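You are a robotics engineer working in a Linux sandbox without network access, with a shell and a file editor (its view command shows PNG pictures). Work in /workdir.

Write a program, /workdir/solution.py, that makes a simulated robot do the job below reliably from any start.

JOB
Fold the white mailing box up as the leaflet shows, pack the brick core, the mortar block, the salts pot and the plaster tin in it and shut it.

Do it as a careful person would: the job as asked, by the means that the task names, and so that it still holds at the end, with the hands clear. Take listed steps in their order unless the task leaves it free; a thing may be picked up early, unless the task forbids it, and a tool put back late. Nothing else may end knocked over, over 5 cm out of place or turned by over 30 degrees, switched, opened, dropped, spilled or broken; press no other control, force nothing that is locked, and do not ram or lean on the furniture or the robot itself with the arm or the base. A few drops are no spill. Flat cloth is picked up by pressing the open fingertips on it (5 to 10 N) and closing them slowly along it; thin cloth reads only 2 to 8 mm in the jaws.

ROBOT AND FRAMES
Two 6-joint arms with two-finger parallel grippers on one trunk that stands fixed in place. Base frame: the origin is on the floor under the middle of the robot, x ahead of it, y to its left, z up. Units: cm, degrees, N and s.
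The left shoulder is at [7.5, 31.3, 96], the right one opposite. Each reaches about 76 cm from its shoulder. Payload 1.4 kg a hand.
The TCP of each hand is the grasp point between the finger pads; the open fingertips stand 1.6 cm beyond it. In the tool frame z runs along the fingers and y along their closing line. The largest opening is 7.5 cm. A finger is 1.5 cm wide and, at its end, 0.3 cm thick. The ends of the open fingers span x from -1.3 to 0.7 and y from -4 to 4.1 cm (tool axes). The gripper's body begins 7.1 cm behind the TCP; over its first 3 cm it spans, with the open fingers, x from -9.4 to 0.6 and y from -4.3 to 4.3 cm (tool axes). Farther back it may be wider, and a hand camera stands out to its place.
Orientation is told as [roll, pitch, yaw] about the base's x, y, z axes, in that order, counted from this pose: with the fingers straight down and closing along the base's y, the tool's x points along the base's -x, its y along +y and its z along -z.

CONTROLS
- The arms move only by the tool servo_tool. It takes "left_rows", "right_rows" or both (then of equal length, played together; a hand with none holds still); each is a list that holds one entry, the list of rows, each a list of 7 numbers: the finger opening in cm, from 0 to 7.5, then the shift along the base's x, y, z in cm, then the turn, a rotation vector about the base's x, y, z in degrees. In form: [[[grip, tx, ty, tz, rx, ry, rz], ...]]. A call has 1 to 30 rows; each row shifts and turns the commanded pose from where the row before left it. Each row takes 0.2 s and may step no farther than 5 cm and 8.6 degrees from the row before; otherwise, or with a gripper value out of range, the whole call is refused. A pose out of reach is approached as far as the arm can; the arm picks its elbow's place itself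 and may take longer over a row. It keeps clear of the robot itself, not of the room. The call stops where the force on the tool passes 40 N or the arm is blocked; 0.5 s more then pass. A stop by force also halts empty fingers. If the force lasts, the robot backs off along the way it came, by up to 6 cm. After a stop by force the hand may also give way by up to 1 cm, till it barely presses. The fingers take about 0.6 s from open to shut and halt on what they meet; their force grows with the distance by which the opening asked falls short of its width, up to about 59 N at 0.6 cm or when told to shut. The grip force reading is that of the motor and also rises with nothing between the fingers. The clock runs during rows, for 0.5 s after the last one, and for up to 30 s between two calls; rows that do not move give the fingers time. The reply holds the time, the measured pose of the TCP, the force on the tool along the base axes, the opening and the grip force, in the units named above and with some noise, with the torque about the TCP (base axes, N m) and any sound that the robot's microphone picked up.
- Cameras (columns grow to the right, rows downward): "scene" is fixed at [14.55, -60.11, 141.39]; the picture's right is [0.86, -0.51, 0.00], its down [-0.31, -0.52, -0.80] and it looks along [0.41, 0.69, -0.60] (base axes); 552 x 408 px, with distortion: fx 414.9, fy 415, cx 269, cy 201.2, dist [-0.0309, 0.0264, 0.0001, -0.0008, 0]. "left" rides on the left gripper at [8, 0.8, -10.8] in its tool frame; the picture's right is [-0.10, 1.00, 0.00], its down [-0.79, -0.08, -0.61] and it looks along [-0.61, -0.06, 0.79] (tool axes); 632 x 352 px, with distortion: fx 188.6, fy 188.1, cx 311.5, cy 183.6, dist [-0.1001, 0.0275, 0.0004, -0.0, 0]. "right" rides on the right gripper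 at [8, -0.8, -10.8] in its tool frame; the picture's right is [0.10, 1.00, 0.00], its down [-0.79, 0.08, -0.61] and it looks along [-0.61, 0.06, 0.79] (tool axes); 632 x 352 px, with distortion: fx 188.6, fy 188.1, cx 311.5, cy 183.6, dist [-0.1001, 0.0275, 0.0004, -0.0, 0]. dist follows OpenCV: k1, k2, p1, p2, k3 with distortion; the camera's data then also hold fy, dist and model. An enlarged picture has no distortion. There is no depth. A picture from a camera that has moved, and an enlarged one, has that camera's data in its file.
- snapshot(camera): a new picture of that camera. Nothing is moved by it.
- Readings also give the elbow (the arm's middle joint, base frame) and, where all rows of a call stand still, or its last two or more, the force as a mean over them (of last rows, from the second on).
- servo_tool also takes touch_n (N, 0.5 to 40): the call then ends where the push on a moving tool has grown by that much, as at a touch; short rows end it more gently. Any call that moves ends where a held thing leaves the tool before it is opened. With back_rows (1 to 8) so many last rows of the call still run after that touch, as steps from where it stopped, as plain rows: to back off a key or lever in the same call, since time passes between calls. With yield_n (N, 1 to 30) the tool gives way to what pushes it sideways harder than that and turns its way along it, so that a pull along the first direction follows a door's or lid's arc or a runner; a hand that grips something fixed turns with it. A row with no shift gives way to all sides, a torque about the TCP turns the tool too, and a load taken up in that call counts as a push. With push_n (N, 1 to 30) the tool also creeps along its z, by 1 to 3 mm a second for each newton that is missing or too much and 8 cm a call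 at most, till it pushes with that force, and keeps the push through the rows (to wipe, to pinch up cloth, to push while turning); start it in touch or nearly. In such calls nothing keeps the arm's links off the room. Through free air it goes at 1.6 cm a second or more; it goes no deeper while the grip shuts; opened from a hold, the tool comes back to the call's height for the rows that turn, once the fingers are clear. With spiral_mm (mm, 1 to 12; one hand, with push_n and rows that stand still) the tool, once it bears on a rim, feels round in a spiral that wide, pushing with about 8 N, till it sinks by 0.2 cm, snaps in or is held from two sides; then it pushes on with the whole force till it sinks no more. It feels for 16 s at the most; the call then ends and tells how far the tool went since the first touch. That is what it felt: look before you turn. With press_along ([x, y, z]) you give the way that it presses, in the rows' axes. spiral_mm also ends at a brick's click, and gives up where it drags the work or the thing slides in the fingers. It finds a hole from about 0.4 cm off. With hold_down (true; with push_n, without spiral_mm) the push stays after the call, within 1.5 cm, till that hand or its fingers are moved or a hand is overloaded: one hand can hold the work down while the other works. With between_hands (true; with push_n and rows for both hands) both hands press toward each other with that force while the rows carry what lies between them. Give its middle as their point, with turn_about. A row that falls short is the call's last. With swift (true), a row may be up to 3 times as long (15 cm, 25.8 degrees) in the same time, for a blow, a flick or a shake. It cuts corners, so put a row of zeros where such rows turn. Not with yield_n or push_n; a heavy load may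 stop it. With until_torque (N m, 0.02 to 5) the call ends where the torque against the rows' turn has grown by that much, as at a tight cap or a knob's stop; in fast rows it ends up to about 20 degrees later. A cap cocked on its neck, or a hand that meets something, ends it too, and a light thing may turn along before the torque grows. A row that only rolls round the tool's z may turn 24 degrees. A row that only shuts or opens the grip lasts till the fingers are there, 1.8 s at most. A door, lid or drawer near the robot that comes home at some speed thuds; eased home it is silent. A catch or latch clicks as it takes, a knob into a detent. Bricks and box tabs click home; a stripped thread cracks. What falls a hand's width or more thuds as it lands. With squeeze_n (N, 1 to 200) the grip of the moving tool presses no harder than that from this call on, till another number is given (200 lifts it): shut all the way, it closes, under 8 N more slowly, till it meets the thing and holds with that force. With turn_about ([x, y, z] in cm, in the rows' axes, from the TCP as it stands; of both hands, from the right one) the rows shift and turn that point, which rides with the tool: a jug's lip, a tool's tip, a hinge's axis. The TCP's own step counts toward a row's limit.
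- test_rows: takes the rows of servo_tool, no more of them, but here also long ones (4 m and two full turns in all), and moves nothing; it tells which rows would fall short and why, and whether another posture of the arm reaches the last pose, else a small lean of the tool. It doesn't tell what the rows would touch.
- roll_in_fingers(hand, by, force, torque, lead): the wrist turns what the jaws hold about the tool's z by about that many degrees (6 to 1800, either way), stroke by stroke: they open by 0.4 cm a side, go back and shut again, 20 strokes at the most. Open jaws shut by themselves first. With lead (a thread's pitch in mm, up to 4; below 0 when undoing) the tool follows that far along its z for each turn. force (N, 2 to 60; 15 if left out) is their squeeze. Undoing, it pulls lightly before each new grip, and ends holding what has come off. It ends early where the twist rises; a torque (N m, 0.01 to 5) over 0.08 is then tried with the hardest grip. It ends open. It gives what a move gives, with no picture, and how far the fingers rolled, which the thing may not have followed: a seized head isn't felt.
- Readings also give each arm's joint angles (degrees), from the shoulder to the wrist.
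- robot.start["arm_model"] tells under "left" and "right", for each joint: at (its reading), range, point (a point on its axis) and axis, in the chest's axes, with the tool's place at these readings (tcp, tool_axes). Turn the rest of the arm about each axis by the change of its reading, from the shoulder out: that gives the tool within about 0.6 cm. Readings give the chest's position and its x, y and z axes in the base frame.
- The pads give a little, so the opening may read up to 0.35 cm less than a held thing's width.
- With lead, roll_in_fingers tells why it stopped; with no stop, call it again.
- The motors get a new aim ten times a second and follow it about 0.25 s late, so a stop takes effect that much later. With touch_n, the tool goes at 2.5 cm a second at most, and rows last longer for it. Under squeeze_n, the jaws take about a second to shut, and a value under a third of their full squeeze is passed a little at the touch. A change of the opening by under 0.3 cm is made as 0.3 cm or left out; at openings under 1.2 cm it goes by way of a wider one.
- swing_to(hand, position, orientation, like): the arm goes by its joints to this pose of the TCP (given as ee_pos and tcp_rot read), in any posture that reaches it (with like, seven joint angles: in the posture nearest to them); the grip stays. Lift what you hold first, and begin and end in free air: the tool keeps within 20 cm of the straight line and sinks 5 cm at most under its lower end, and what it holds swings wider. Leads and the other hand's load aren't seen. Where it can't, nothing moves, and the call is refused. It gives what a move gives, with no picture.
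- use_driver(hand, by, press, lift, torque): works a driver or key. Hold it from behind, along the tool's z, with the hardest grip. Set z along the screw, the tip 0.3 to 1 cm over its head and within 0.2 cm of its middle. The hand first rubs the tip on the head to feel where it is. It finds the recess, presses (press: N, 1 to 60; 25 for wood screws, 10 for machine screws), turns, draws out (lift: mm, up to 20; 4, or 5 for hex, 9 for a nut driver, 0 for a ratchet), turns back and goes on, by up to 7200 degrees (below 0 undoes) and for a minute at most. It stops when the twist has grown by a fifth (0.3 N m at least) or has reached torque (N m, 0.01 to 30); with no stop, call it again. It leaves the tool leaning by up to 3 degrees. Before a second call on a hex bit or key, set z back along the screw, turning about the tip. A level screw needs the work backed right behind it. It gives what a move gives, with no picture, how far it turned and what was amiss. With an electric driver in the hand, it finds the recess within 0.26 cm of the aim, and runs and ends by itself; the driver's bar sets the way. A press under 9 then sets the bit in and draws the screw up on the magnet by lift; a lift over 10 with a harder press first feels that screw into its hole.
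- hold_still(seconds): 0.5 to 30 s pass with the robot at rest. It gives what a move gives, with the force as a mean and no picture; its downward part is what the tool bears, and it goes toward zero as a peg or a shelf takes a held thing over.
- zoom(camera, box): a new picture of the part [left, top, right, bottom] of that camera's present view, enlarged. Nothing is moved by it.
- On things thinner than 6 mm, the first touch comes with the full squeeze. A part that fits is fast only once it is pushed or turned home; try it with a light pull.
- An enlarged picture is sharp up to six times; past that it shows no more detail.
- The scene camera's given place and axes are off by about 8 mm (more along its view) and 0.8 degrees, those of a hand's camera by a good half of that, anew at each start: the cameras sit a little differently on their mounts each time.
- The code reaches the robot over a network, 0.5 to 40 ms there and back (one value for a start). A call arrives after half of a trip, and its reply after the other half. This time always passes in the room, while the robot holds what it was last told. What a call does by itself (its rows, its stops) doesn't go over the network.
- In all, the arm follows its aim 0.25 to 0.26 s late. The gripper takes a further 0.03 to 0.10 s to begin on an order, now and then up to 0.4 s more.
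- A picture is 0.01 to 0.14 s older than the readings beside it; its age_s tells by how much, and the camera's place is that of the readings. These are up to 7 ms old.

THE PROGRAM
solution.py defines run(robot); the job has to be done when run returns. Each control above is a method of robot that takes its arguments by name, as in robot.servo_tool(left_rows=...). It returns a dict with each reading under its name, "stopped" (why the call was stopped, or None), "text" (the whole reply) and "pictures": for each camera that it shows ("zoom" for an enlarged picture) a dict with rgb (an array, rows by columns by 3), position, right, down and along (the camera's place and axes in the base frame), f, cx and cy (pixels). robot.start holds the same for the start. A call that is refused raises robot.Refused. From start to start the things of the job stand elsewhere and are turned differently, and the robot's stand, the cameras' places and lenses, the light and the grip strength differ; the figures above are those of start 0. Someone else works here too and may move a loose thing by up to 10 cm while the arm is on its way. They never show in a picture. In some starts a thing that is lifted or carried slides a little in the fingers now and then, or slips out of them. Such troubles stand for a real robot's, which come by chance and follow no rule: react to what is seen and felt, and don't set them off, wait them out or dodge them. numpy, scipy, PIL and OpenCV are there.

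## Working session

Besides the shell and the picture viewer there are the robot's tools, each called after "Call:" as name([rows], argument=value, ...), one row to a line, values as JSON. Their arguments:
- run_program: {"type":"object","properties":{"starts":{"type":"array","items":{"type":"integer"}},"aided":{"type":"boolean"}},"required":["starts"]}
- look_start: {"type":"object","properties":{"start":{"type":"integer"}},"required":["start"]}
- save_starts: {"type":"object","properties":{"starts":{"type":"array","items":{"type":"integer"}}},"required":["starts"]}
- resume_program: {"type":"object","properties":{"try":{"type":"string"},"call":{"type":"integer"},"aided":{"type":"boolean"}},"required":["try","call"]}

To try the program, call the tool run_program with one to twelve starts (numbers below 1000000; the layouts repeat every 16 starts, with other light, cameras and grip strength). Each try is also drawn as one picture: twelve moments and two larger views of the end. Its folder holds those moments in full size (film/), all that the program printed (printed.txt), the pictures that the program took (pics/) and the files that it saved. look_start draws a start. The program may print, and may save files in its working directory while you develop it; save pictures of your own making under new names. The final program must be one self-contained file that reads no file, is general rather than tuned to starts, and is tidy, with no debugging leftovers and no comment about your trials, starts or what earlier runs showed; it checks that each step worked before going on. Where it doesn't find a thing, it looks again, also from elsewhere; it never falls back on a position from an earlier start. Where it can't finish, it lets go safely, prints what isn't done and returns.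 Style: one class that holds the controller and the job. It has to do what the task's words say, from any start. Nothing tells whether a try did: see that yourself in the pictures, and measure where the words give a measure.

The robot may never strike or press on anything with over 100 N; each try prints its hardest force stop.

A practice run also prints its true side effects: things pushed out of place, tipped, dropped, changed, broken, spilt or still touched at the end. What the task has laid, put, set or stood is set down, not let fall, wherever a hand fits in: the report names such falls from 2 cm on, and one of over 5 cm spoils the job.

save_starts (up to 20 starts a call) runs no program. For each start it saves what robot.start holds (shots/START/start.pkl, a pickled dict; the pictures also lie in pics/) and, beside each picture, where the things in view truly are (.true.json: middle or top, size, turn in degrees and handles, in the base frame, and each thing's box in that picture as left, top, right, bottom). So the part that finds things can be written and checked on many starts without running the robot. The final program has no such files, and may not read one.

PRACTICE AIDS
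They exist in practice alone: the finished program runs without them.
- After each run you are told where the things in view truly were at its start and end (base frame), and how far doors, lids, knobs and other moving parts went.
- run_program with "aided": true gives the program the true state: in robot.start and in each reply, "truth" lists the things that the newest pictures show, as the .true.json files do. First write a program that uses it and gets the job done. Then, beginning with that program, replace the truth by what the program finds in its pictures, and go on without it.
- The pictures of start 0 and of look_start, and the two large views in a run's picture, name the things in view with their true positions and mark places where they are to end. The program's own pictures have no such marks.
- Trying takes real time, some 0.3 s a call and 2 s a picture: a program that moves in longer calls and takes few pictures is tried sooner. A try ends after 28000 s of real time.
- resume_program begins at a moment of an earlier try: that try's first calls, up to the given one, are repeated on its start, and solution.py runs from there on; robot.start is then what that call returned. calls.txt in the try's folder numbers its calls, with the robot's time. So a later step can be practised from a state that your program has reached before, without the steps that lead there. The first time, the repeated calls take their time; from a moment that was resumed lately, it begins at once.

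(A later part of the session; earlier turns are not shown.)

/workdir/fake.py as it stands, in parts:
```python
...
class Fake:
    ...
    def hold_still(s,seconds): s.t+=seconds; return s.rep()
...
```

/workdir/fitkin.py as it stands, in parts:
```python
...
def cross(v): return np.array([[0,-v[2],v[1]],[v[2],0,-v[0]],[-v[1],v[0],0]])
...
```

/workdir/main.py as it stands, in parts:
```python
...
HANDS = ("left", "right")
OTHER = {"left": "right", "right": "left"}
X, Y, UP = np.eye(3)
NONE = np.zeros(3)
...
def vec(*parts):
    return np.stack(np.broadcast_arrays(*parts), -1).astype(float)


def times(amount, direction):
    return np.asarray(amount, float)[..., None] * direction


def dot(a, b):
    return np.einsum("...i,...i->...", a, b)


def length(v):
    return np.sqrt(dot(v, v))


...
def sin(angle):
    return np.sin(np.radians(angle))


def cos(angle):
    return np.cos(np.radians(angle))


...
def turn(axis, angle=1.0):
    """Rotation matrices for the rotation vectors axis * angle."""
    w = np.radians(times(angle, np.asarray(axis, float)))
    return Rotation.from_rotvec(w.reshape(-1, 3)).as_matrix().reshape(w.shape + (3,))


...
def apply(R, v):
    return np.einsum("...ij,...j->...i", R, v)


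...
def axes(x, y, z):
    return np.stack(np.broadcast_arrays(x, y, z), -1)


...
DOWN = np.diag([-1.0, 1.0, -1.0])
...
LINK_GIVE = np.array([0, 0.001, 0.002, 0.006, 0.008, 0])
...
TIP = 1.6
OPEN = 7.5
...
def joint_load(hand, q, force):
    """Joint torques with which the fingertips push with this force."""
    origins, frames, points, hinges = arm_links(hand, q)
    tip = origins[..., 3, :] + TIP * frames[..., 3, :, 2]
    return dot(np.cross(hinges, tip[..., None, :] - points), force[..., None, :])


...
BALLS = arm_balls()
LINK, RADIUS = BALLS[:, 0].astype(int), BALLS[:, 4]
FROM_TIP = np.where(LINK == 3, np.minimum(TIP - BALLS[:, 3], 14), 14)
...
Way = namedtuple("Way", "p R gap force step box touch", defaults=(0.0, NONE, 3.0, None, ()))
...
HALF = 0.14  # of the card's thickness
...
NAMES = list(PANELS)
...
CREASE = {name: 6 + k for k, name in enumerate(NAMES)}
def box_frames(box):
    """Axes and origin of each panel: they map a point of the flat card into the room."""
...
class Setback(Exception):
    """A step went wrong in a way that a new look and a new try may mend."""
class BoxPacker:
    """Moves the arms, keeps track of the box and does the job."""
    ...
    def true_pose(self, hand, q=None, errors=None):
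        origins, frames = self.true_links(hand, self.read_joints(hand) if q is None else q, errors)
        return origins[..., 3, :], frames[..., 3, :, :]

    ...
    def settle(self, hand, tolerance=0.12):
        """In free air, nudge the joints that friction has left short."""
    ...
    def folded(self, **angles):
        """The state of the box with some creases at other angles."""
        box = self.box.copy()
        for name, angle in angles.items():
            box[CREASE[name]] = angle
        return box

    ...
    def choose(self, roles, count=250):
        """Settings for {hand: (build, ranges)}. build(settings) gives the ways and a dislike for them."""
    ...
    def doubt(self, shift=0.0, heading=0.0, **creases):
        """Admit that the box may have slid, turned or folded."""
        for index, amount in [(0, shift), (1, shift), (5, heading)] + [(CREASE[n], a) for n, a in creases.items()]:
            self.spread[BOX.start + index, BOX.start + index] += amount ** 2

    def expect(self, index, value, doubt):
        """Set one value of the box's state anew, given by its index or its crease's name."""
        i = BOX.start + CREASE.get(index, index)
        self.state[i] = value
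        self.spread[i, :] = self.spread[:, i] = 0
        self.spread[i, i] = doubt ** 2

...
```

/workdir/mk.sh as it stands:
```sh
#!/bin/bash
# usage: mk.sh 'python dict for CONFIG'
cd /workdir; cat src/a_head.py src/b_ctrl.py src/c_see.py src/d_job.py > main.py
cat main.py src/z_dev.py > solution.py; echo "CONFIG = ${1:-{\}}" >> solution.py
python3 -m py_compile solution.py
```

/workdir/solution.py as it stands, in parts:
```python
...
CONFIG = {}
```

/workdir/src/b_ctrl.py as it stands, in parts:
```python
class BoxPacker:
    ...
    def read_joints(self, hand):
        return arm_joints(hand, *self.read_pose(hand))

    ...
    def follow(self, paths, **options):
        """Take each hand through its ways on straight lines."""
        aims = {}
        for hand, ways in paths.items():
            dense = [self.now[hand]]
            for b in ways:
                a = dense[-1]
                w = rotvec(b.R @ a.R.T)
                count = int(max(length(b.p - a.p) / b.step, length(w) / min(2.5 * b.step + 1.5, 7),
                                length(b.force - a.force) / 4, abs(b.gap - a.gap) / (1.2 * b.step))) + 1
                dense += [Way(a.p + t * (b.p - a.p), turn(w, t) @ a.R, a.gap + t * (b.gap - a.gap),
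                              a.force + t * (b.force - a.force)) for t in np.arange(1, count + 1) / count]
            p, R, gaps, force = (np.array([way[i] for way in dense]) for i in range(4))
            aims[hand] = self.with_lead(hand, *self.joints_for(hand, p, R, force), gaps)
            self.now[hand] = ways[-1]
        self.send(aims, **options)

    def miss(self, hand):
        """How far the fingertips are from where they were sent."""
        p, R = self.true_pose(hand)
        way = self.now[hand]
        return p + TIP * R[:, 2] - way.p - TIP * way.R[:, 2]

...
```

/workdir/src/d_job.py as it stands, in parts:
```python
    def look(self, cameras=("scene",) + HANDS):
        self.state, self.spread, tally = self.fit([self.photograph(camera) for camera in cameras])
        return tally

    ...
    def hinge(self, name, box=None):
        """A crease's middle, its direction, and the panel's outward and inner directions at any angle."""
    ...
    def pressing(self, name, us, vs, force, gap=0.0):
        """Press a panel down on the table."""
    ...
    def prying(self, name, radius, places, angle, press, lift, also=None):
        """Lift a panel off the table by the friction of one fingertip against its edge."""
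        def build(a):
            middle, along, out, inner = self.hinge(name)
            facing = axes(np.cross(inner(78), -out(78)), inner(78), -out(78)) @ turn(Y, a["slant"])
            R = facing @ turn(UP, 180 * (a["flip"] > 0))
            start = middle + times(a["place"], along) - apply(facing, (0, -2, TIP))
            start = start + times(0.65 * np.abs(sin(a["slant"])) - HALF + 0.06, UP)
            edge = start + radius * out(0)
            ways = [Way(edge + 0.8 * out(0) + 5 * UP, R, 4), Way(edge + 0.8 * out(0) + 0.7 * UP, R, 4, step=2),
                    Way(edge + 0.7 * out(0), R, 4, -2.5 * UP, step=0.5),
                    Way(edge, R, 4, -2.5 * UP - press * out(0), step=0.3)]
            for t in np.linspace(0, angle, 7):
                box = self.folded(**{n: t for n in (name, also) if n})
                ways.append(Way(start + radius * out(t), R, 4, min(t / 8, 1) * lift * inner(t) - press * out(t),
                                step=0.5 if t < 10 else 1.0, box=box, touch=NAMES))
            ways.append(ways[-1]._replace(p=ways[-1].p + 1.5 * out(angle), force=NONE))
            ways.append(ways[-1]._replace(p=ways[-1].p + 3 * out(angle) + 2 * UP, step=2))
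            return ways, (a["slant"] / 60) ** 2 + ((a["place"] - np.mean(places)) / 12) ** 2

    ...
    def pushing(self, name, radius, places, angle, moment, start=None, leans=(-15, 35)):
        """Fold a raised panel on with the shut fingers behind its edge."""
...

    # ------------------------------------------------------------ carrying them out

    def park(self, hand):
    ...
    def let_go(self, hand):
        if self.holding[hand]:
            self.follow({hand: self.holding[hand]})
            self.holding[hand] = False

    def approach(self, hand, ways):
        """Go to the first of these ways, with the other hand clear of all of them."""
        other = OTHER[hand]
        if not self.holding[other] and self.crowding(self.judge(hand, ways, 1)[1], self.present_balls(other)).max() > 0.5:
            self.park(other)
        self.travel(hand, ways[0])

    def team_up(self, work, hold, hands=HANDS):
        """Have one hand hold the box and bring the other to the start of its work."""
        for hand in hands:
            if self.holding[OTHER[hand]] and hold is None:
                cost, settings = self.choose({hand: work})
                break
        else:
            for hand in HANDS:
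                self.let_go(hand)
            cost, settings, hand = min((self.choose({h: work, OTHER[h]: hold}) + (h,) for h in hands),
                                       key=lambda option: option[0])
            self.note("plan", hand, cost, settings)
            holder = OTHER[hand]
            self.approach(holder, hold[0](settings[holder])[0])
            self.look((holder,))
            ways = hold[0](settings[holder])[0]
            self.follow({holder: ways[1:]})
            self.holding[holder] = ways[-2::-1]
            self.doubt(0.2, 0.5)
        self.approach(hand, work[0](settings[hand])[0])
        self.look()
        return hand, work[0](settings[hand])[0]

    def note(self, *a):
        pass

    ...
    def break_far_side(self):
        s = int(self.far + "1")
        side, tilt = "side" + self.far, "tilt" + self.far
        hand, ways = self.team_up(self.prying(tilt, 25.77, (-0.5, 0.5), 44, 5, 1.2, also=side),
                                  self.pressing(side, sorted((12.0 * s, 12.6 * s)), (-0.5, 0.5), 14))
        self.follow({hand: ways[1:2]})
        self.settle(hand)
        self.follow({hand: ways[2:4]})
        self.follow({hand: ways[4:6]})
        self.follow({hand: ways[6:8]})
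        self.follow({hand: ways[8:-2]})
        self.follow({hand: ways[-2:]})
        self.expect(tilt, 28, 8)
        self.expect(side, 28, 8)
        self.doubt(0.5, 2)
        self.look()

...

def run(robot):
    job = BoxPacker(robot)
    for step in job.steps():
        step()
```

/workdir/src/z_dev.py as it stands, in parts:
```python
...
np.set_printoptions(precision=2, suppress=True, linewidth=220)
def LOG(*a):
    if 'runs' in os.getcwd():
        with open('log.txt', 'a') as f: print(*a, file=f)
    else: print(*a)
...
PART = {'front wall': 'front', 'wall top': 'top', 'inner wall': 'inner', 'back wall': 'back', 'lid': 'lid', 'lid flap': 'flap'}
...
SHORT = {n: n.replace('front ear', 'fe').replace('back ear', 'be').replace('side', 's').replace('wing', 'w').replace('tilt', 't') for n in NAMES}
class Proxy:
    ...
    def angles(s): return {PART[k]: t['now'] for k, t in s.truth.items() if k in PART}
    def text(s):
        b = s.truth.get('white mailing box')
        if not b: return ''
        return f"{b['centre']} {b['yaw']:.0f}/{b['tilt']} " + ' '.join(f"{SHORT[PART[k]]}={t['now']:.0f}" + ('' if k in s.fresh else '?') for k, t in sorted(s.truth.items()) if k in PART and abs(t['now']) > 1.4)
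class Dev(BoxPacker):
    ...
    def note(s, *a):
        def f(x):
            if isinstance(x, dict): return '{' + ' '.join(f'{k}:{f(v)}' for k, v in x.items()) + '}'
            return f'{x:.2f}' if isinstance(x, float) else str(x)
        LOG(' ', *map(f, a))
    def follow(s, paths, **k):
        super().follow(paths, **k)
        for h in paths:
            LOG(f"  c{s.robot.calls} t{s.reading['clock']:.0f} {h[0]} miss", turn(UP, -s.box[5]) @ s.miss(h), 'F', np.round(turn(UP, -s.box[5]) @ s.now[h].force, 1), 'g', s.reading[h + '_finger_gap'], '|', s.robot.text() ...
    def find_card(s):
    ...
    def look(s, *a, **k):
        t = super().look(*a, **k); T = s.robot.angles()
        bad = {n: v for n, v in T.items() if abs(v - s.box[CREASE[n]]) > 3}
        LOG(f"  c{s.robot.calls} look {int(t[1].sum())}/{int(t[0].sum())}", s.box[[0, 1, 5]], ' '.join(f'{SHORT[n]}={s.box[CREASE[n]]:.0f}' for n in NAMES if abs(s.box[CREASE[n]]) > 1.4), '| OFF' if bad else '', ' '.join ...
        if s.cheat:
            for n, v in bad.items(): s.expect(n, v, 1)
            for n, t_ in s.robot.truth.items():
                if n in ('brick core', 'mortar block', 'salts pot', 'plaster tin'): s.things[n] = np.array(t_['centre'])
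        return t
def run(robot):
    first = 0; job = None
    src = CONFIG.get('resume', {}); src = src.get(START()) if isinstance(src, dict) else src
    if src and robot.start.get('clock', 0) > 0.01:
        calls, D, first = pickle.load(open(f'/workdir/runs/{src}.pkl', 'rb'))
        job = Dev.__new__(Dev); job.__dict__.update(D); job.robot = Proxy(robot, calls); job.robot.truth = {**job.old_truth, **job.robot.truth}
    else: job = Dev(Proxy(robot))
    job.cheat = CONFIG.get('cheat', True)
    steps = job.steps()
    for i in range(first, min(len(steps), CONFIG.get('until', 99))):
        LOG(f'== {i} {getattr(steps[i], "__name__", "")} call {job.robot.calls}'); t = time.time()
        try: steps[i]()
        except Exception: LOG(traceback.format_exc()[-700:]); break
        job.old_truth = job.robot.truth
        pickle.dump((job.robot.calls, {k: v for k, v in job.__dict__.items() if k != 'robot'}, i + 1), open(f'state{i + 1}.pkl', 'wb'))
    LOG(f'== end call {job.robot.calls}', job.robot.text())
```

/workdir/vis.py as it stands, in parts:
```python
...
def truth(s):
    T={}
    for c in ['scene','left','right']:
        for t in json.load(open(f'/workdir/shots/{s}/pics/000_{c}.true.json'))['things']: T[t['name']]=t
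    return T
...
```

```bash
cd /workdir && python3 - <<'E'
import re
s=open('src/z_dev.py').read()
s=s.replace("def LOG(*a):","import types\n_m = types.ModuleType('solmod'); sys.modules['solmod'] = _m; _m.Way = Way; Way.__module__ = 'solmod'\ndef LOG(*a):",1)
open('src/z_dev.py','w').write(s)
s=open('src/d_job.py').read()
s=s.replace('''    # ------------------------------------------------------------ carrying them out
''','''    def forking(self, name, width, places, angle, skews=(0, 40)):
        """Take a panel that stands free between the fingers and bend it."""
        def build(a):
            middle, along, out, inner = self.hinge(name)
            first = self.box[CREASE[name]]

            def way(aim, t, gap, shift=0.0, back=0.0, **more):
                facing = axes(np.cross(inner(aim), -out(aim)), inner(aim), -out(aim)) @ turn(Y, a["slant"])
                tip = middle + times(a["place"], along) + times(width - 3.6, out(t)) + times(back, out(aim))
                return Way(tip + times(shift, inner(aim)) - TIP * facing[..., 2], facing @ turn(UP, 180 * (a["flip"] > 0)),
                           gap, box=self.folded(**{name: np.mean(t)}), **more)

            aim = first + a["skew"]
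            reach = 3.6 * sin(a["skew"])
            wide = reach + 2.6
            ways = [way(aim, first, wide, -reach / 2, 6), way(aim, first, wide, -reach / 2, step=1.2, touch=(name,))]
            ways += [way(aim + t * (angle - aim), aim + t * (angle - aim), 0.5, step=0.8, touch=(name,))
                     for t in np.linspace(0, 1, 6)]
            ways += [way(angle, angle, 3.2, -0.6, step=0.8, touch=(name,)), way(angle, angle, 3.2, -0.6, 6, step=2, touch=(name,))]
            return ways, (a["slant"] / 70) ** 2 + (a["skew"] / 70) ** 2 + ((a["place"] - np.mean(places)) / 15) ** 2

        return build, dict(place=places, slant=(-45, 45), flip=(-1, 1), skew=skews)

    def poking(self, name, angle):
        """Swing an ear in with the side of the shut fingers."""
        def build(a):
            middle, along, out, inner = self.hinge(name)
            first = self.box[CREASE[name]]
            R = turn(vec(a["about x"], a["about y"], 0)) @ turn(UP, a["heading"]) @ DOWN
            near = FROM_TIP < 2.3
            finger = apply(R[..., None, :, :], BALLS[near, 1:4] - (0, 0, TIP))
            ways = []
            for t in np.linspace(first, angle, 8):
                proud = (dot(finger, inner(t)) + RADIUS[near]).max(-1)
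                p = middle + 0.6 * along * np.sign(along[2]) + 4.2 * out(t) - times(proud + HALF, inner(t))
                ways.append(Way(p - TIP * R[..., 2], R, 0, 1.7 * inner(t), step=0.9, box=self.folded(**{name: t}), touch=(name,)))
            clear = ways[0]._replace(p=ways[0].p - 1.3 * inner(first), force=NONE, step=2, touch=())
            ways = [clear._replace(p=clear.p + 4.5 * UP), clear] + ways
            ways.append(ways[-1]._replace(p=ways[-1].p - 2 * inner(angle), force=NONE, step=1))
            ways.append(ways[-1]._replace(p=ways[-1].p + 4.5 * UP, step=2.5))
            return ways, (a["about x"] ** 2 + a["about y"] ** 2) / 50 ** 2

        return build, {"about x": (-35, 35), "about y": (-35, 35), "heading": (-180, 180)}

    def rolling(self):
        """Tip the inner wall over with one finger and squeeze it home against the other."""
        def build(a):
            middle, along, out, inner = self.hinge("front")
            inward = inner(90)
            ways = []
            for t in np.linspace(0, 180, 13):
                lean = np.interp(t, (0, 90, 150), (1, 0.6, 0)) * a["lean"]
                facing = axes(np.cross(inner(90 - lean), -out(90 - lean)), inner(90 - lean), -out(90 - lean)) @ turn(Y, a["slant"])
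                crest = middle + times(a["place"], along) + 5.48 * UP + 0.63 * out(90 + t / 2)
                tip = crest + 4.3 * out(90 + t) - (HALF + 0.3 * max(cos(t), 0)) * inner(90 + t)
                gap = np.clip(0.63 + 4.3 * sin(max(t, 90)) + 0.3 + np.interp(t, (120, 180), (1.2, 0)), 0, OPEN)
                tip = tip + times(0.65 * np.abs(sin(a["slant"])) * sin(t), UP)
                force = np.interp(t, (0, 15, 130, 165), (0, 6, 6, 0)) * inner(90 + t)
                ways.append(Way(tip - apply(facing, (0, gap / 2, TIP)), facing @ turn(UP, 180 * (a["flip"] > 0)), gap, force,
                                step=0.6, box=self.folded(front=90, top=t / 2, inner=t / 2), touch=("front", "top", "inner")))
            clear = ways[0]._replace(p=ways[0].p - 3.5 * inward, step=2, box=self.box)
            ways = [clear._replace(p=clear.p + 4 * UP, touch=()), clear] + ways
            ways.append(ways[-1]._replace(gap=3.0))
            ways.append(ways[-1]._replace(p=ways[-1].p + 7 * UP, step=2))
            return ways, (a["slant"] / 40) ** 2 + ((a["lean"] - 20) / 40) ** 2 + (a["place"] / 6) ** 2

        return build, dict(place=(-2, 2), slant=(-30, 30), flip=(-1, 1), lean=(10, 35))

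    # ------------------------------------------------------------ carrying them out
''')
a=s.index('    def team_up'); b=s.index('    def note')
s=s[:a]+'''    def team_up(self, work, hold=None):
        """Have one hand hold the box and bring the other to the start of its work."""
        if hold is None:
            hand = next(h for h in HANDS if not self.holding[h])
            cost, settings = self.choose({hand: work})
            self.note("plan", hand, cost, settings)
        else:
            for hand in HANDS:
                self.let_go(hand)
            cost, settings, hand = min((self.choose({h: work, OTHER[h]: hold}) + (h,) for h in HANDS),
                                       key=lambda option: option[0])
            self.note("plan", hand, cost, settings)
            holder = OTHER[hand]
            self.approach(holder, hold[0](settings[holder])[0])
            self.look((holder,))
            ways = hold[0](settings[holder])[0]
            self.follow({holder: ways[1:]})
            self.holding[holder] = [ways[1]._replace(step=0.2), ways[0]]
            self.doubt(0.2, 0.5)
        self.approach(hand, work[0](settings[hand])[0])
        self.look()
        return hand, work[0](settings[hand])[0]

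    def play(self, hand, ways, *stops):
        """Follow the ways, which begin with a hover and a place close by the work."""
        self.follow({hand: ways[1:2]})
        self.settle(hand)
        for a, b in zip((2,) + stops, stops + (None,)):
            self.follow({hand: ways[a:b]})

    def check(self, **angles):
        for name, angle in angles.items():
            self.expect(name, angle, 8)
        self.doubt(0.5, 2)
        self.look()

'''+s[b:]
a=s.index('        self.follow({hand: ways[1:2]})\n        self.settle(hand)\n        self.follow({hand: ways[2:4]})'); b=s.index('def run(robot)')
s=s[:a]+'''        self.play(hand, ways, 4, 6, 8, -2)
        self.check(**{tilt: 28, side: 28})

    def break_near_side(self):
        side = "side" + self.near
        hand, ways = self.team_up(self.forking(side, 5.47, (-5, 5), 62, (10, 40)))
        self.play(hand, ways, 3, -2)
        self.check(**{side: 45})
        self.let_go(OTHER[hand])
        self.expect("tilt" + self.far, 0, 0.01)
        self.doubt(1, 3)
        self.look()

    def raise_side(self, tag):
        side = "side" + tag
        hand, ways = self.team_up(self.pushing(side, 5.47, (-5.5, 5.5), 107, 22), self.pressing("base", (-6, 6), (-5, 5), 17, 6))
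        self.play(hand, ways, 5, 8, -2)
        self.check(**{side: 90})

    def fold_ear(self, name):
        hand, ways = self.team_up(self.poking(name, 103), self.pressing("base", (-6, 6), (-6, 6), 17, 6))
        self.play(hand, ways, -2)
        self.check(**{name: 88})

    def pry_front(self):
        hand, ways = self.team_up(self.prying("front", 11.43, (-1, 1), 60, 7, 2.7), self.pressing("base", (-1, 1), (-3, 3), 19, 6))
        self.play(hand, ways, 4, 6, 8, -2)
        self.check(front=45)

    def raise_front(self):
        hand, ways = self.team_up(self.pushing("front", 11.43, (-2, 2), 108, 30), self.pressing("base", (-1, 1), (0, 4), 19, 6))
        self.play(hand, ways, 5, 8, -2)
        self.check(front=80)

    def roll_front(self):
        hand, ways = self.team_up(self.rolling(), self.pressing("base", (-3, 3), (2, 5), 19, 6))
        self.play(hand, ways, 5, 7, 9, 11, 13, -2)
        self.check(front=90, top=90, inner=90)

    def steps(self):
        return [self.survey, self.break_far_side, self.break_near_side,
                lambda: self.raise_side(self.far), lambda: self.raise_side(self.near),
                lambda: self.fold_ear("front ear+"), lambda: self.fold_ear("front ear-"),
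                lambda: self.fold_ear("back ear+"), lambda: self.fold_ear("back ear-"),
                self.pry_front, self.raise_front, self.roll_front]


'''+s[b:]
open('src/d_job.py','w').write(s)
E
./mk.sh && python3 fake.py 4 | grep -v 'miss\|look'; python3 fake.py 12 | grep -v 'miss\|look' | cut -c1-60
```

```text
== 0 survey call 0
== 1 break_far_side call 17
  plan left 1.16 {left:{place:-0.24 slant:-19.62 flip:0.43} right:{u:12.17 v:-0.30 heading:94.81 lean:-14.80 tip:4.75}}
== 2 break_near_side call 26
  plan left 0.59 {left:{place:-4.48 slant:-11.62 flip:-0.80 skew:28.96}}
== 3 <lambda> call 32
  plan right 1.27 {right:{place:-4.93 slant:-37.60 flip:-0.88 lean:-5.75 follow:11.86} left:{u:-3.90 v:5.00 heading:-48.94 lean:-17.34 tip:0.00}}
== 4 <lambda> call 41
  plan left 0.78 {left:{place:-4.14 slant:-2.59 flip:0.96 lean:10.27 follow:0.00} right:{u:2.44 v:-5.00 heading:110.68 lean:-14.67 tip:0.00}}
== 5 <lambda> call 51
  plan right 0.29 {right:{about x:11.04 about y:-6.67 heading:-50.63} left:{u:0.36 v:6.00 heading:-116.18 lean:-18.88 tip:0.00}}
== 6 <lambda> call 59
  plan right 0.41 {right:{about x:20.43 about y:10.76 heading:-51.04} left:{u:-4.16 v:6.00 heading:16.97 lean:2.52 tip:0.00}}
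== 7 <lambda> call 66
  plan left 1.08 {left:{about x:-29.48 about y:-19.50 heading:78.75} right:{u:4.03 v:-6.00 heading:137.20 lean:-12.18 tip:0.00}}
== 8 <lambda> call 74
  plan left 0.37 {left:{about x:-13.12 about y:-3.53 heading:63.33} right:{u:3.18 v:-3.74 heading:101.53 lean:-9.74 tip:0.00}}
== 9 pry_front call 82
  plan right 0.28 {right:{place:0.36 slant:1.59 flip:-0.87} left:{u:-1.00 v:2.30 heading:-95.84 lean:-15.96 tip:0.00}}
== 10 raise_front call 93
  plan right 2.87 {right:{place:2.00 slant:0.52 flip:-0.24 lean:29.45 follow:1.65} left:{u:0.13 v:3.21 heading:-81.80 lean:-30.39 tip:0.00}}
== 11 roll_front call 102
  plan right 1.52 {right:{place:1.31 slant:-1.12 flip:-0.45 lean:22.83} left:{u:-1.72 v:4.71 heading:-66.15 lean:-27.73 tip:0.00}}
== end call 114 [38.9, 5.5, 74.1] -15/0 
cpu 15.239811897277832
== 0 survey call 0
== 1 break_far_side call 17
  plan right 0.43 {right:{place:-0.16 slant:7.35 flip:-0.25}
== 2 break_near_side call 26
  plan right 0.29 {right:{place:1.85 slant:-0.72 flip:-0.10 
== 3 <lambda> call 32
  plan left 0.95 {left:{place:5.10 slant:32.93 flip:0.26 lea
== 4 <lambda> call 40
  plan right 0.47 {right:{place:2.97 slant:-6.80 flip:-0.81 
== 5 <lambda> call 50
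  plan right 1.05 {right:{about x:27.93 about y:-13.97 headi
== 6 <lambda> call 57
  plan right 0.26 {right:{about x:5.67 about y:-0.67 heading
== 7 <lambda> call 65
  plan left 0.50 {left:{about x:-8.18 about y:-20.46 heading
== 8 <lambda> call 73
  plan left 0.98 {left:{about x:-14.78 about y:-24.29 headin
== 9 pry_front call 81
  plan right 0.58 {right:{place:-0.09 slant:-11.33 flip:-0.3
== 10 raise_front call 92
  plan right 3.44 {right:{place:-0.33 slant:-14.41 flip:-0.3
== 11 roll_front call 101
  plan right 2.81 {right:{place:1.45 slant:-11.17 flip:-0.40
== end call 113 [44.7, -0.7, 74.1] 23/0 
cpu 16.100647926330566
```

Call:
run_program(starts=[12], aided=true)

```text
start 12: the program ran to its end; ended at 86 s after 54 calls; force stops 0; side effects: lab box right side is still touched; picture: runs/017_start12/film.png
truly, at the start (base frame, cm): white mailing box middle [44.7, -0.7, 74.1], turned 23.0 degrees; brick core middle [41.2, 47.7, 75.4], turned -167.0 degrees; white mailing box inside top [44.7, -0.5, 74.3], turned 23.0 degrees; mortar block middle [61.8, 45.7, 75.4], turned 29.0 degrees; salts pot middle [58.8, -26.2, 75.5], turned 160.0 degrees; plaster tin middle [33.2, -27.1, 75.3], turned -158.0 degrees; white mailing box left side middle [32.8, -5.7, 74.1], turned to 0.0 degrees (shut 90.0, open 0.0); white mailing box left front ear middle [36.8, -15.1, 74.1], turned to -0.0 degrees (shut 90.0, open 0.0); white mailing box left back ear middle [28.9, 3.8, 74.1], turned to 0.0 degrees (shut 90.0, open 0.0); white mailing box front wall middle [48.8, -10.3, 74.1], turned to -0.0 degrees (shut 90.0, open 0.0); white mailing box wall top middle [50.0, -13.1, 74.1], turned to -0.0 degrees (shut 90.0, open 0.0); white mailing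 box left lid wing middle [25.9, 13.8, 74.1], turned to 0.0 degrees (shut 90.0, open 0.0); white mailing box lid middle [36.9, 18.1, 74.1], turned to 0.0 degrees (shut 90.0, open 0.0); white mailing box inner wall middle [51.1, -15.9, 74.1], turned to -0.0 degrees (shut 90.0, open 0.0); white mailing box lid flap middle [33.2, 26.8, 74.1], turned to 0.0 degrees (shut 90.0, open 0.0); white mailing box back wall middle [40.7, 9.0, 74.1], turned to -0.0 degrees (shut 90.0, open 0.0)
truly, at the end (base frame, cm): white mailing box middle [44.9, -0.6, 74.1], turned 23.0 degrees; brick core middle [41.2, 47.7, 75.4], turned -167.0 degrees; white mailing box inside top [44.8, -0.4, 74.3], turned 23.0 degrees; mortar block middle [61.8, 45.7, 75.4], turned 29.0 degrees; salts pot middle [58.8, -26.2, 75.5], turned 160.0 degrees; plaster tin middle [33.2, -27.1, 75.3], turned -158.0 degrees; white mailing box right side middle [56.8, 4.4, 74.1], turned to -0.0 degrees (shut 90.0, open 0.0); white mailing box left side middle [33.0, -5.6, 74.2], turned to 0.5 degrees (shut 90.0, open 0.0); white mailing box right back ear middle [52.8, 13.9, 74.2], turned to 0.1 degrees (shut 90.0, open 0.0); white mailing box left front ear middle [37.0, -15.1, 74.2], turned to 0.5 degrees (shut 90.0, open 0.0); white mailing box right front ear middle [60.8, -5.1, 74.2], turned to 0.1 degrees (shut 90.0, open 0.0); white mailing box left back ear middle [29.0, 3.8, 74.2], turned to 0.6 degrees (shut 90.0, open 0.0); white mailing box back wall middle [40.8, 9.0, 74.2], turned to 0.0 degrees (shut 90.0, open 0.0); white mailing box front wall middle [48.9, -10.2, 74.2], turned to 0.0 degrees (shut 90.0, open 0.0); white mailing box wall top middle [50.1, -13.1, 74.2], turned to -0.0 degrees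 (shut 90.0, open 0.0); white mailing box right lid wing middle [47.8, 23.0, 74.2], turned to 1.3 degrees (shut 90.0, open 0.0)
truly, parts that move: white mailing box left side turns from 90 (shut) to 0 (open) degrees: 0 at the start, 0 to 2.5 on the way, 0.5 at the end; white mailing box left front ear turns from 90 (shut) to 0 (open) degrees: -0 at the start, -0 to 0.5 on the way, 0.5 at the end; white mailing box left back ear turns from 90 (shut) to 0 (open) degrees: 0 at the start, 0 to 0.6 on the way, 0.6 at the end; white mailing box front wall turns from 90 (shut) to 0 (open) degrees: -0 at the start, -0 to 0.9 on the way, 0 at the end; white mailing box wall top turns from 90 (shut) to 0 (open) degrees: -0 at the start, -0 to -0 on the way, -0 at the end; white mailing box left lid wing turns from 90 (shut) to 0 (open) degrees: 0 at the start, 0 to 0 on the way, 0 at the end; white mailing box lid turns from 90 (shut) to 0 (open) degrees: 0 at the start, 0 to 0 on the way, -0 at the end; white mailing box inner wall turns from 90 (shut) to 0 (open) degrees: -0 at the start, -0 to -0 on the way, -0 at the end
```

```bash
cd /workdir && cat runs/017_start12/log.txt | cut -c1-190 | head -75
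```

```text
== 0 survey call 0
  c4 look 228/229 [44.84 -0.74 22.91]   
  c6 look 296/299 [44.41 -0.81 22.83]   
  c8 look 169/173 [44.17 -0.49 22.69]   
  c10 look 254/256 [44.16 -0.51 22.7 ]   
  c12 look 177/183 [44.26 -0.55 22.73]   
  c14 look 269/270 [44.39 -0.52 22.74]   
  c16 look 179/179 [44.37 -0.55 22.75]   
  c19 look 138/149 [44.69 -0.44 23.  ]   
  c21 look 310/317 [44.95 -0.4  23.24]   
  c23 look 231/232 [44.93 -0.4  23.23]   
  c25 look 268/274 [44.99 -0.3  23.27]   
  c27 look 146/148 [44.98 -0.32 23.26]   
  c29 look 161/162 [44.99 -0.29 23.27]   
  c31 look 238/240 [44.99 -0.3  23.26]   
== 1 break_far_side call 31
  plan right 0.44 {right:{place:-0.38 slant:10.06 flip:-0.75} left:{u:12.37 v:0.50 heading:-110.05 lean:-11.12 tip:-7.97}}
  c33 look 183/187 [45.02 -0.28 23.26]   
  c34 t61 l miss [-0.71  0.47 -0.55] F [  0.   0. -14.] g 0.0 | [44.7, -0.7, 74.1] 23/0 
  c38 look 518/526 [44.91 -0.23 23.13]   
  c39 t66 r miss [-0.19 -0.02 -0.24] F [0. 0. 0.] g 3.89 | [44.7, -0.7, 74.1] 23/0 
  c44 t71 r miss [ 0.49 -0.58  0.04] F [ 5.  -0.  -2.5] g 3.94 | [44.9, -0.6, 74.2] 23/0 
  c45 t73 r miss [ 0.54 -0.48  0.18] F [ 5.1 -0.   0.5] g 3.94 | [45.0, -0.6, 75.4] 23/7 back=2 s-=2 s+=7
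  c46 t75 r miss [ 4.14 -0.15  1.89] F [ 5.1  0.  -0.8] g 3.89 | [44.9, -0.6, 74.1] 23/0 
  c47 t78 r miss [ 2.59 -0.56  0.05] F [ 4.4  0.  -2.6] g 3.89 | [44.9, -0.6, 74.1] 23/0 
  c48 t80 r miss [0.03 0.04 0.01] F [0. 0. 0.] g 3.89 | [44.9, -0.6, 74.1] 23/0 
  c51 look 548/555 [45.09 -0.2  23.13]   
== 2 break_near_side call 51
  plan right 4.11 {right:{place:3.61 slant:-6.44 flip:-0.98 skew:40.00}}
   ## right hand out of reach, approached as far as the arm can: row 15 (row 15: the arm would meet the robot's body; short by 0.5 cm and 1.0 degrees)
   ## right hand out of reach, approached as far as the arm can: row 1 (row 1: the arm would meet the robot's body; short by 1.8 cm and 0.0 degrees)
ide, 5.47, (-5, 5), 62, (10, 40)))
                 ~~~~~~~~~~~~^^^^^^^^^^^^^^^^^^^^^^^^^^^^^^^^^^^^^^^^^^^^^^^^^
  File "solution.py", line 931, in team_up
    self.approach(hand, work[0](settings[hand])[0])
    ~~~~~~~~~~~~~^^^^^^^^^^^^^^^^^^^^^^^^^^^^^^^^^^
  File "solution.py", line 910, in approach
    self.travel(hand, ways[0])
    ~~~~~~~~~~~^^^^^^^^^^^^^^^
  File "solution.py", line 505, in travel
    self.send({hand: self.with_lead(hand, q, q, np.interp(t, (0, 1), gaps))})
    ~~~~~~~~~^^^^^^^^^^^^^^^^^^^^^^^^^^^^^^^^^^^^^^^^^^^^^^^^^^^^^^^^^^^^^^^^
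  File "solution.py", line 408, in send
    raise Setback("the arm stopped: " + why)
<run_path>.Setback: the arm stopped: out of reach

== end call 54 [44.9, -0.6, 74.1] 23/0 
```

```bash
cd /workdir && cat >> src/z_dev.py <<'E'
def exp1(s):
    tilt, side = 'tilt+', 'side+'
    hand, ways = s.team_up(s.prying(tilt, 25.77, (-.5, .5), 44, 5, 1.2, also=side), s.pressing(side, (12.0, 12.6), (-.5, .5), 14))
    flip = ways[0].R[:, 1] @ s.hinge(tilt)[3](78) < 0
    BoxPacker.follow(s, {hand: ways[:1]})
    for al, N, step, T in ((78, 5, 1, .8), (85, 5, 1, .8), (65, 5, 1, .8), (78, 3, 1, .8), (78, 8, 1, .8), (90, 5, 1, .8), (50, 5, 1, .8)):
        middle, along, out, inner = s.hinge(tilt)
        facing = axes(np.cross(inner(al), -out(al)), inner(al), -out(al)); R = facing @ turn(UP, 180 * flip)
        start = middle - facing @ (0, -2, TIP) + (0.3 * cos(al) - HALF) * UP; edge = start + 25.77 * out(0)
        F = lambda w: BoxPacker.follow(s, {hand: w})
        def show(tag):
            A = s.robot.angles(); b = s.folded(**{tilt: A[side], side: A[side], 'side-': A['side-']})
            Rs, O = box_frames(b); k = NAMES.index('side-'); p, Rt = s.true_pose(hand)
            c = (p + Rt @ (0, 2 if flip else -2, TIP) - O[k]) @ Rs[k]
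            LOG(f"   {tag} t{s.reading['clock']:.1f} tilt {A[side]:.1f} near {A['side-']:.1f} corner", c)
        LOG('trial', al, N)
        try:
            F([Way(edge + .8 * out(0) + 3 * UP, R, 4), Way(edge + .8 * out(0) + .7 * UP, R, 4, step=2)]); s.settle(hand)
            F([Way(edge + .7 * out(0), R, 4, -2.5 * UP, step=.5), Way(edge, R, 4, -2.5 * UP - N * out(0), step=.3)]); show('in')
            F([Way(start + 25.77 * out(t), R, 4, T * t / 10 * inner(t) - N * out(t), step=step) for t in (0, 10)]); show('up')
            for i in range(4): s.reading = s.robot.hold_still(seconds=1); show('..')
            F([Way(start + 25.77 * out(t), R, 4, -N * out(t), step=1.5) for t in (2,)] + [Way(edge + 1.5 * out(0) + UP, R, 4)])
        except Setback as e: LOG(e)
        s.doubt(.3, 1); BoxPacker.look(s, (hand,))
E
cat >> src/z_dev.py <<'E'
_steps = Dev.steps
def _st(s):
    L = _steps(s)
    for i, n in CONFIG.get('swap', {}).items(): L[i:i + 1] = [lambda n=n: globals()[n](s)]
    return L
Dev.steps = _st
E
./mk.sh "{'resume':'017_start12/state1','swap':{1:'exp1'},'until':2}"
```

```text
(no output)
```

Call:
resume_program(try="017_start12", call=31, aided=true)

```text
start 12: the program ran to its end; ended at 168 s after 89 calls; force stops 0; side effects: lab box right side is still touched; picture: runs/018_start12/film.png
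truly, at the start (base frame, cm): white mailing box middle [44.7, -0.7, 74.1], turned 23.0 degrees; brick core middle [41.2, 47.7, 75.4], turned -167.0 degrees; white mailing box inside top [44.7, -0.5, 74.3], turned 23.0 degrees; mortar block middle [61.8, 45.7, 75.4], turned 29.0 degrees; salts pot middle [58.8, -26.2, 75.5], turned 160.0 degrees; plaster tin middle [33.2, -27.1, 75.3], turned -158.0 degrees; white mailing box left side middle [32.8, -5.7, 74.1], turned to 0.0 degrees (shut 90.0, open 0.0); white mailing box left front ear middle [36.8, -15.1, 74.1], turned to -0.0 degrees (shut 90.0, open 0.0); white mailing box left back ear middle [28.9, 3.8, 74.1], turned to 0.0 degrees (shut 90.0, open 0.0); white mailing box front wall middle [48.8, -10.3, 74.1], turned to -0.0 degrees (shut 90.0, open 0.0); white mailing box wall top middle [50.0, -13.1, 74.1], turned to -0.0 degrees (shut 90.0, open 0.0); white mailing box left lid wing middle [25.9, 13.8, 74.1], turned to 0.0 degrees (shut 90.0, open 0.0); white mailing box lid middle [36.9, 18.1, 74.1], turned to 0.0 degrees (shut 90.0, open 0.0); white mailing box inner wall middle [51.1, -15.9, 74.1], turned to -0.0 degrees (shut 90.0, open 0.0); white mailing box lid flap middle [33.2, 26.8, 74.1], turned to 0.0 degrees (shut 90.0, open 0.0); white mailing box back wall middle [40.7, 9.0, 74.1], turned to -0.0 degrees (shut 90.0, open 0.0)
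truly, at the end (base frame, cm): white mailing box middle [45.2, -0.5, 74.2], turned 23.0 degrees; brick core middle [41.2, 47.7, 75.4], turned -167.0 degrees; white mailing box inside top [45.2, -0.4, 74.3], turned 23.0 degrees; mortar block middle [61.8, 45.7, 75.4], turned 29.0 degrees; salts pot middle [58.8, -26.2, 75.5], turned 160.0 degrees; plaster tin middle [33.2, -27.1, 75.3], turned -158.0 degrees; white mailing box right side middle [57.1, 4.5, 74.1], turned to -0.0 degrees (shut 90.0, open 0.0); white mailing box left side middle [33.4, -5.6, 74.2], turned to -0.0 degrees (shut 90.0, open 0.0); white mailing box right back ear middle [53.1, 14.0, 74.2], turned to 0.2 degrees (shut 90.0, open 0.0); white mailing box left back ear middle [29.4, 3.8, 74.2], turned to 0.1 degrees (shut 90.0, open 0.0); white mailing box right front ear middle [61.1, -4.9, 74.2], turned to 0.1 degrees (shut 90.0, open 0.0); white mailing box left front ear middle [37.4, -15.1, 74.2], turned to 0.2 degrees (shut 90.0, open 0.0); white mailing box back wall middle [41.1, 9.0, 74.2], turned to 0.0 degrees (shut 90.0, open 0.0); white mailing box front wall middle [49.3, -10.1, 74.2], turned to 0.6 degrees (shut 90.0, open 0.0); white mailing box wall top middle [50.6, -13.0, 74.2], turned to -0.0 degrees (shut 90.0, open 0.0); white mailing box right lid wing middle [48.0, 23.1, 74.2], turned to 1.4 degrees (shut 90.0, open 0.0)
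truly, parts that move: white mailing box left side turns from 90 (shut) to 0 (open) degrees: 0 at the start, -0.1 to 4.2 on the way, -0 at the end; white mailing box left front ear turns from 90 (shut) to 0 (open) degrees: -0 at the start, -0 to 0.2 on the way, 0.2 at the end; white mailing box left back ear turns from 90 (shut) to 0 (open) degrees: 0 at the start, 0 to 0.1 on the way, 0.1 at the end; white mailing box front wall turns from 90 (shut) to 0 (open) degrees: -0 at the start, -0 to 1.2 on the way, 0.6 at the end; white mailing box wall top turns from 90 (shut) to 0 (open) degrees: -0 at the start, -0 to -0 on the way, -0 at the end; white mailing box left lid wing turns from 90 (shut) to 0 (open) degrees: 0 at the start, 0 to 0 on the way, 0 at the end; white mailing box lid turns from 90 (shut) to 0 (open) degrees: 0 at the start, 0 to 0 on the way, -0 at the end; white mailing box inner wall turns from 90 (shut) to 0 (open) degrees: -0 at the start, -0 to -0 on the way, -0 at the end
```

```bash
cd /workdir && ls runs | tail -2; cat runs/018*/log.txt | cut -c1-150; head -3 runs/018*/calls.txt; tail -1 runs/018*/calls.txt
```

```text
017_start12
018_start12
== 1 <lambda> call 31
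  plan right 0.44 {right:{place:-0.38 slant:10.06 flip:-0.75} left:{u:12.37 v:0.50 heading:-110.05 lean:-11.12 tip:-7.97}}
  c33 look 184/188 [45.02 -0.28 23.26]   
  c34 t61 l miss [-0.6   0.57 -0.55] F [  0.   0. -14.] g 0.0 | [44.7, -0.7, 74.1] 23/0 
  c38 look 522/530 [44.89 -0.23 23.13]   
trial 78 5
   in t71.0 tilt -0.0 near -0.0 corner [-14.93  -0.3    0.19]
   up t72.7 tilt -0.0 near -0.0 corner [-10.28   0.35   6.37]
   .. t74.2 tilt -0.0 near -0.0 corner [-10.25   0.35   6.41]
   .. t75.7 tilt -0.0 near -0.0 corner [-10.24   0.35   6.42]
   .. t77.2 tilt -0.0 near -0.0 corner [-10.19   0.35   6.44]
   .. t78.7 tilt -0.0 near -0.0 corner [-10.17   0.34   6.46]
trial 85 5
   in t85.0 tilt -0.0 near -0.0 corner [-15.19  -0.21  -0.13]
   up t86.7 tilt 9.4 near 3.0 corner [-15.19  -0.21   0.01]
   .. t88.2 tilt 9.4 near 3.0 corner [-15.18  -0.21   0.01]
   .. t89.7 tilt 9.5 near 3.0 corner [-15.17  -0.22  -0.02]
   .. t91.2 tilt 9.5 near 3.1 corner [-15.17  -0.22  -0.01]
   .. t92.7 tilt 9.5 near 3.1 corner [-15.17  -0.22  -0.  ]
trial 65 5
   in t98.4 tilt -0.0 near 1.0 corner [-16.58  -0.2   -0.14]
   up t100.1 tilt -0.0 near 1.0 corner [-10.73   0.61   7.27]
   .. t101.6 tilt -0.0 near 1.0 corner [-10.71   0.62   7.28]
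   .. t103.2 tilt -0.0 near 1.0 corner [-10.7    0.61   7.3 ]
   .. t104.7 tilt -0.0 near 1.0 corner [-10.69   0.6    7.31]
   .. t106.2 tilt -0.0 near 1.0 corner [-10.67   0.61   7.32]
trial 78 3
   in t112.5 tilt 0.0 near -0.1 corner [-15.42  -0.24  -0.12]
   up t114.3 tilt 9.0 near 2.8 corner [-15.37  -0.2   -0.02]
   .. t115.8 tilt 9.1 near 2.8 corner [-15.37  -0.21  -0.06]
   .. t117.3 tilt 9.1 near 2.8 corner [-15.37  -0.21  -0.05]
   .. t118.8 tilt 9.1 near 2.8 corner [-15.38  -0.21  -0.04]
   .. t120.3 tilt 9.1 near 2.8 corner [-15.37  -0.22  -0.03]
trial 78 8
   in t128.1 tilt 0.0 near -0.1 corner [-15.07  -0.33  -0.05]
   up t129.8 tilt 9.5 near 3.9 corner [-14.92  -0.37   0.1 ]
   .. t131.3 tilt 9.6 near 4.1 corner [-14.93  -0.36   0.09]
   .. t132.8 tilt 9.6 near 4.1 corner [-14.92  -0.36   0.1 ]
   .. t134.3 tilt 9.6 near 4.1 corner [-14.92  -0.36   0.11]
   .. t135.8 tilt 9.6 near 4.2 corner [-14.92  -0.36   0.13]
trial 90 5
   in t142.3 tilt -0.0 near -0.0 corner [-12.32   0.05   0.2 ]
   up t144.1 tilt -0.0 near -0.0 corner [-10.16   0.28   5.55]
   .. t145.6 tilt -0.0 near -0.0 corner [-10.14   0.28   5.54]
   .. t147.1 tilt -0.0 near -0.0 corner [-10.13   0.27   5.56]
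   .. t148.6 tilt -0.0 near -0.0 corner [-10.11   0.27   5.57]
   .. t150.1 tilt -0.0 near -0.0 corner [-10.07   0.27   5.59]
trial 50 5
   in t159.0 tilt -0.0 near -0.0 corner [-16.87  -0.34   0.03]
   up t160.7 tilt -0.0 near -0.0 corner [-11.63   0.54   7.76]
   .. t162.2 tilt -0.0 near -0.0 corner [-11.61   0.54   7.77]
   .. t163.8 tilt -0.0 near -0.0 corner [-11.6    0.54   7.78]
   .. t165.3 tilt -0.0 near -0.0 corner [-11.59   0.53   7.8 ]
   .. t166.8 tilt -0.0 near -0.0 corner [-11.58   0.54   7.81]
== end call 120 [45.2, -0.5, 74.2] 23/0 
1 3.4 s servo_tool
2 5.9 s servo_tool
3 5.9 s snapshot
120 168.3 s snapshot
```

```bash
cd /workdir && python3 - <<'E'
s=open('src/d_job.py').read()
a=s.index("            ways = [Way(edge + 0.8 * out(0) + 5 * UP"); b=s.index("            ways.append(ways[-1]._replace(p=ways[-1].p + 1.5 * out(angle)")
s=s[:a]+'''            landing = edge + 0.45 * out(0)
            ways = [Way(landing + 5 * UP, R, 4), Way(landing + 0.7 * UP, R, 4, step=2),
                    Way(landing, R, 4, -3 * UP, step=0.3), Way(landing, R, 4, -3 * UP - press * out(0))]
            for t in np.linspace(0, angle, 7)[1:]:
                box = self.folded(**{n: t for n in (name, also) if n})
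                ways.append(Way(start + radius * out(t), R, 4, min(t / 15, 1) * lift * inner(t) - press * out(t),
                                step=radius / 30, box=box, touch=NAMES))
'''+s[b:]
s=s.replace("facing = axes(np.cross(inner(78), -out(78)), inner(78), -out(78))","facing = axes(np.cross(inner(80), -out(80)), inner(80), -out(80))")
s=s.replace("44, 5, 1.2, also=side","44, 7.5, 1.4, also=side").replace("(-1, 1), 60, 7, 2.7)","(-1, 1), 60, 8.5, 2.7)").replace("(-0.5, 0.5), 14))","(-0.5, 0.5), 16))")
s=s.replace("self.play(hand, ways, 4, 6, 8, -2)","self.play(hand, ways, 3, 4, 5, 6, 7, 8, -2)")
s=s.replace('''        self.approach(hand, work[0](settings[hand])[0])
        self.look()''','''        if cost > 4:
            raise Setback("the hands can't get there")
        self.approach(hand, work[0](settings[hand])[0])
        self.look()''')
open('src/d_job.py','w').write(s)
s=open('src/b_ctrl.py').read()
s=s.replace('''        p, R = self.true_pose(hand)
        way = self.now[hand]
''','''        way, q = self.now[hand], self.read_joints(hand)
        p, R = self.true_pose(hand, q - LINK_GIVE * joint_load(hand, q, way.force))
''')
s=s.replace("length(b.force - a.force) / 4,","length(b.force - a.force) / 3,")
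open('src/b_ctrl.py','w').write(s)
s=open('src/z_dev.py').read()
s=s.replace("turn(UP, -s.box[5]) @ s.miss(h), 'F', np.round(turn(UP, -s.box[5]) @ s.now[h].force, 1), 'g', s.reading[h + '_finger_gap'], '|', s.robot.text())","*np.round(turn(UP, -s.box[5]) @ s.miss(h), 1), 'F', *np.round(turn(UP, -s.box[5]) @ s.now[h].force).astype(int), 'g', s.reading[h + '_finger_gap'], '|', s.robot.text())")
s=s.replace("""f"  c{s.robot.calls} t{s.reading['clock']:.0f} {h[0]} miss",""",'''f" c{s.robot.calls} {h[0]}",''')
s=s.replace('''        return f"{b['centre']} {b['yaw']:.0f}/{b['tilt']} " + ' '.join(f"{SHORT[PART[k]]}={t['now']:.0f}" + ('' if k in s.fresh else '?') for k, t in sorted(s.truth.items()) if k in PART and abs(t['now']) > 1.4)''',
'''        now = {SHORT[PART[k]]: round(t['now']) for k, t in sorted(s.truth.items()) if k in PART}; now['at'] = '%.1f,%.1f,%.0f/%s' % (*b['centre'][:2], b['yaw'], b['tilt'])
        old = s.__dict__.setdefault('shown', {k: 0 for k in SHORT.values()})
        new = {k: v for k, v in now.items() if full and v or (v != old.get(k) if k == 'at' else abs(v - old.get(k, 0)) > 1)}; old.update(new)
        return ' '.join(f'{k}={v}' for k, v in new.items())''').replace("def text(s):","def text(s, full=False):").replace("job.robot.text())","job.robot.text(True))")
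s=s.replace("""LOG(f"  c{s.robot.calls} look {int(t[1].sum())}/{int(t[0].sum())}", s.box[[0, 1, 5]], ' '.join(f'{SHORT[n]}={s.box[CREASE[n]]:.0f}' for n in NAMES if abs(s.box[CREASE[n]]) > 1.4), '| OFF' if bad else '', ' '.join(f'{SHORT[n]}={v:.0f}' for n, v in bad.items()))""",
"""if len(a) == 0 or bad: LOG(f" c{s.robot.calls} look {int(t[1].sum())}/{int(t[0].sum())}", *np.round(s.box[[0, 1, 5]], 1), s.robot.text(), '| OFF' if bad else '', ' '.join(f'{SHORT[n]}={s.box[CREASE[n]]:.0f}({v:.0f})' for n, v in bad.items()))""")
s=s.replace("return f'{x:.2f}' if","return f'{x:.1f}' if")
s=s.replace("LOG(traceback.format_exc()[-700:])","LOG(traceback.format_exc()[-300:])")
a=s.index('def exp1'); b=s.index('_steps = Dev.steps'); s=s[:a]+s[b:]
open('src/z_dev.py','w').write(s)
E
./mk.sh "{'resume':'017_start12/state1'}"; python3 fake.py 12 | tail -3
```

```text
 c119 look 17/17 44.7 -0.7 23.0   
== end call 119 at=44.7,-0.7,23/0
cpu 14.135112047195435
```

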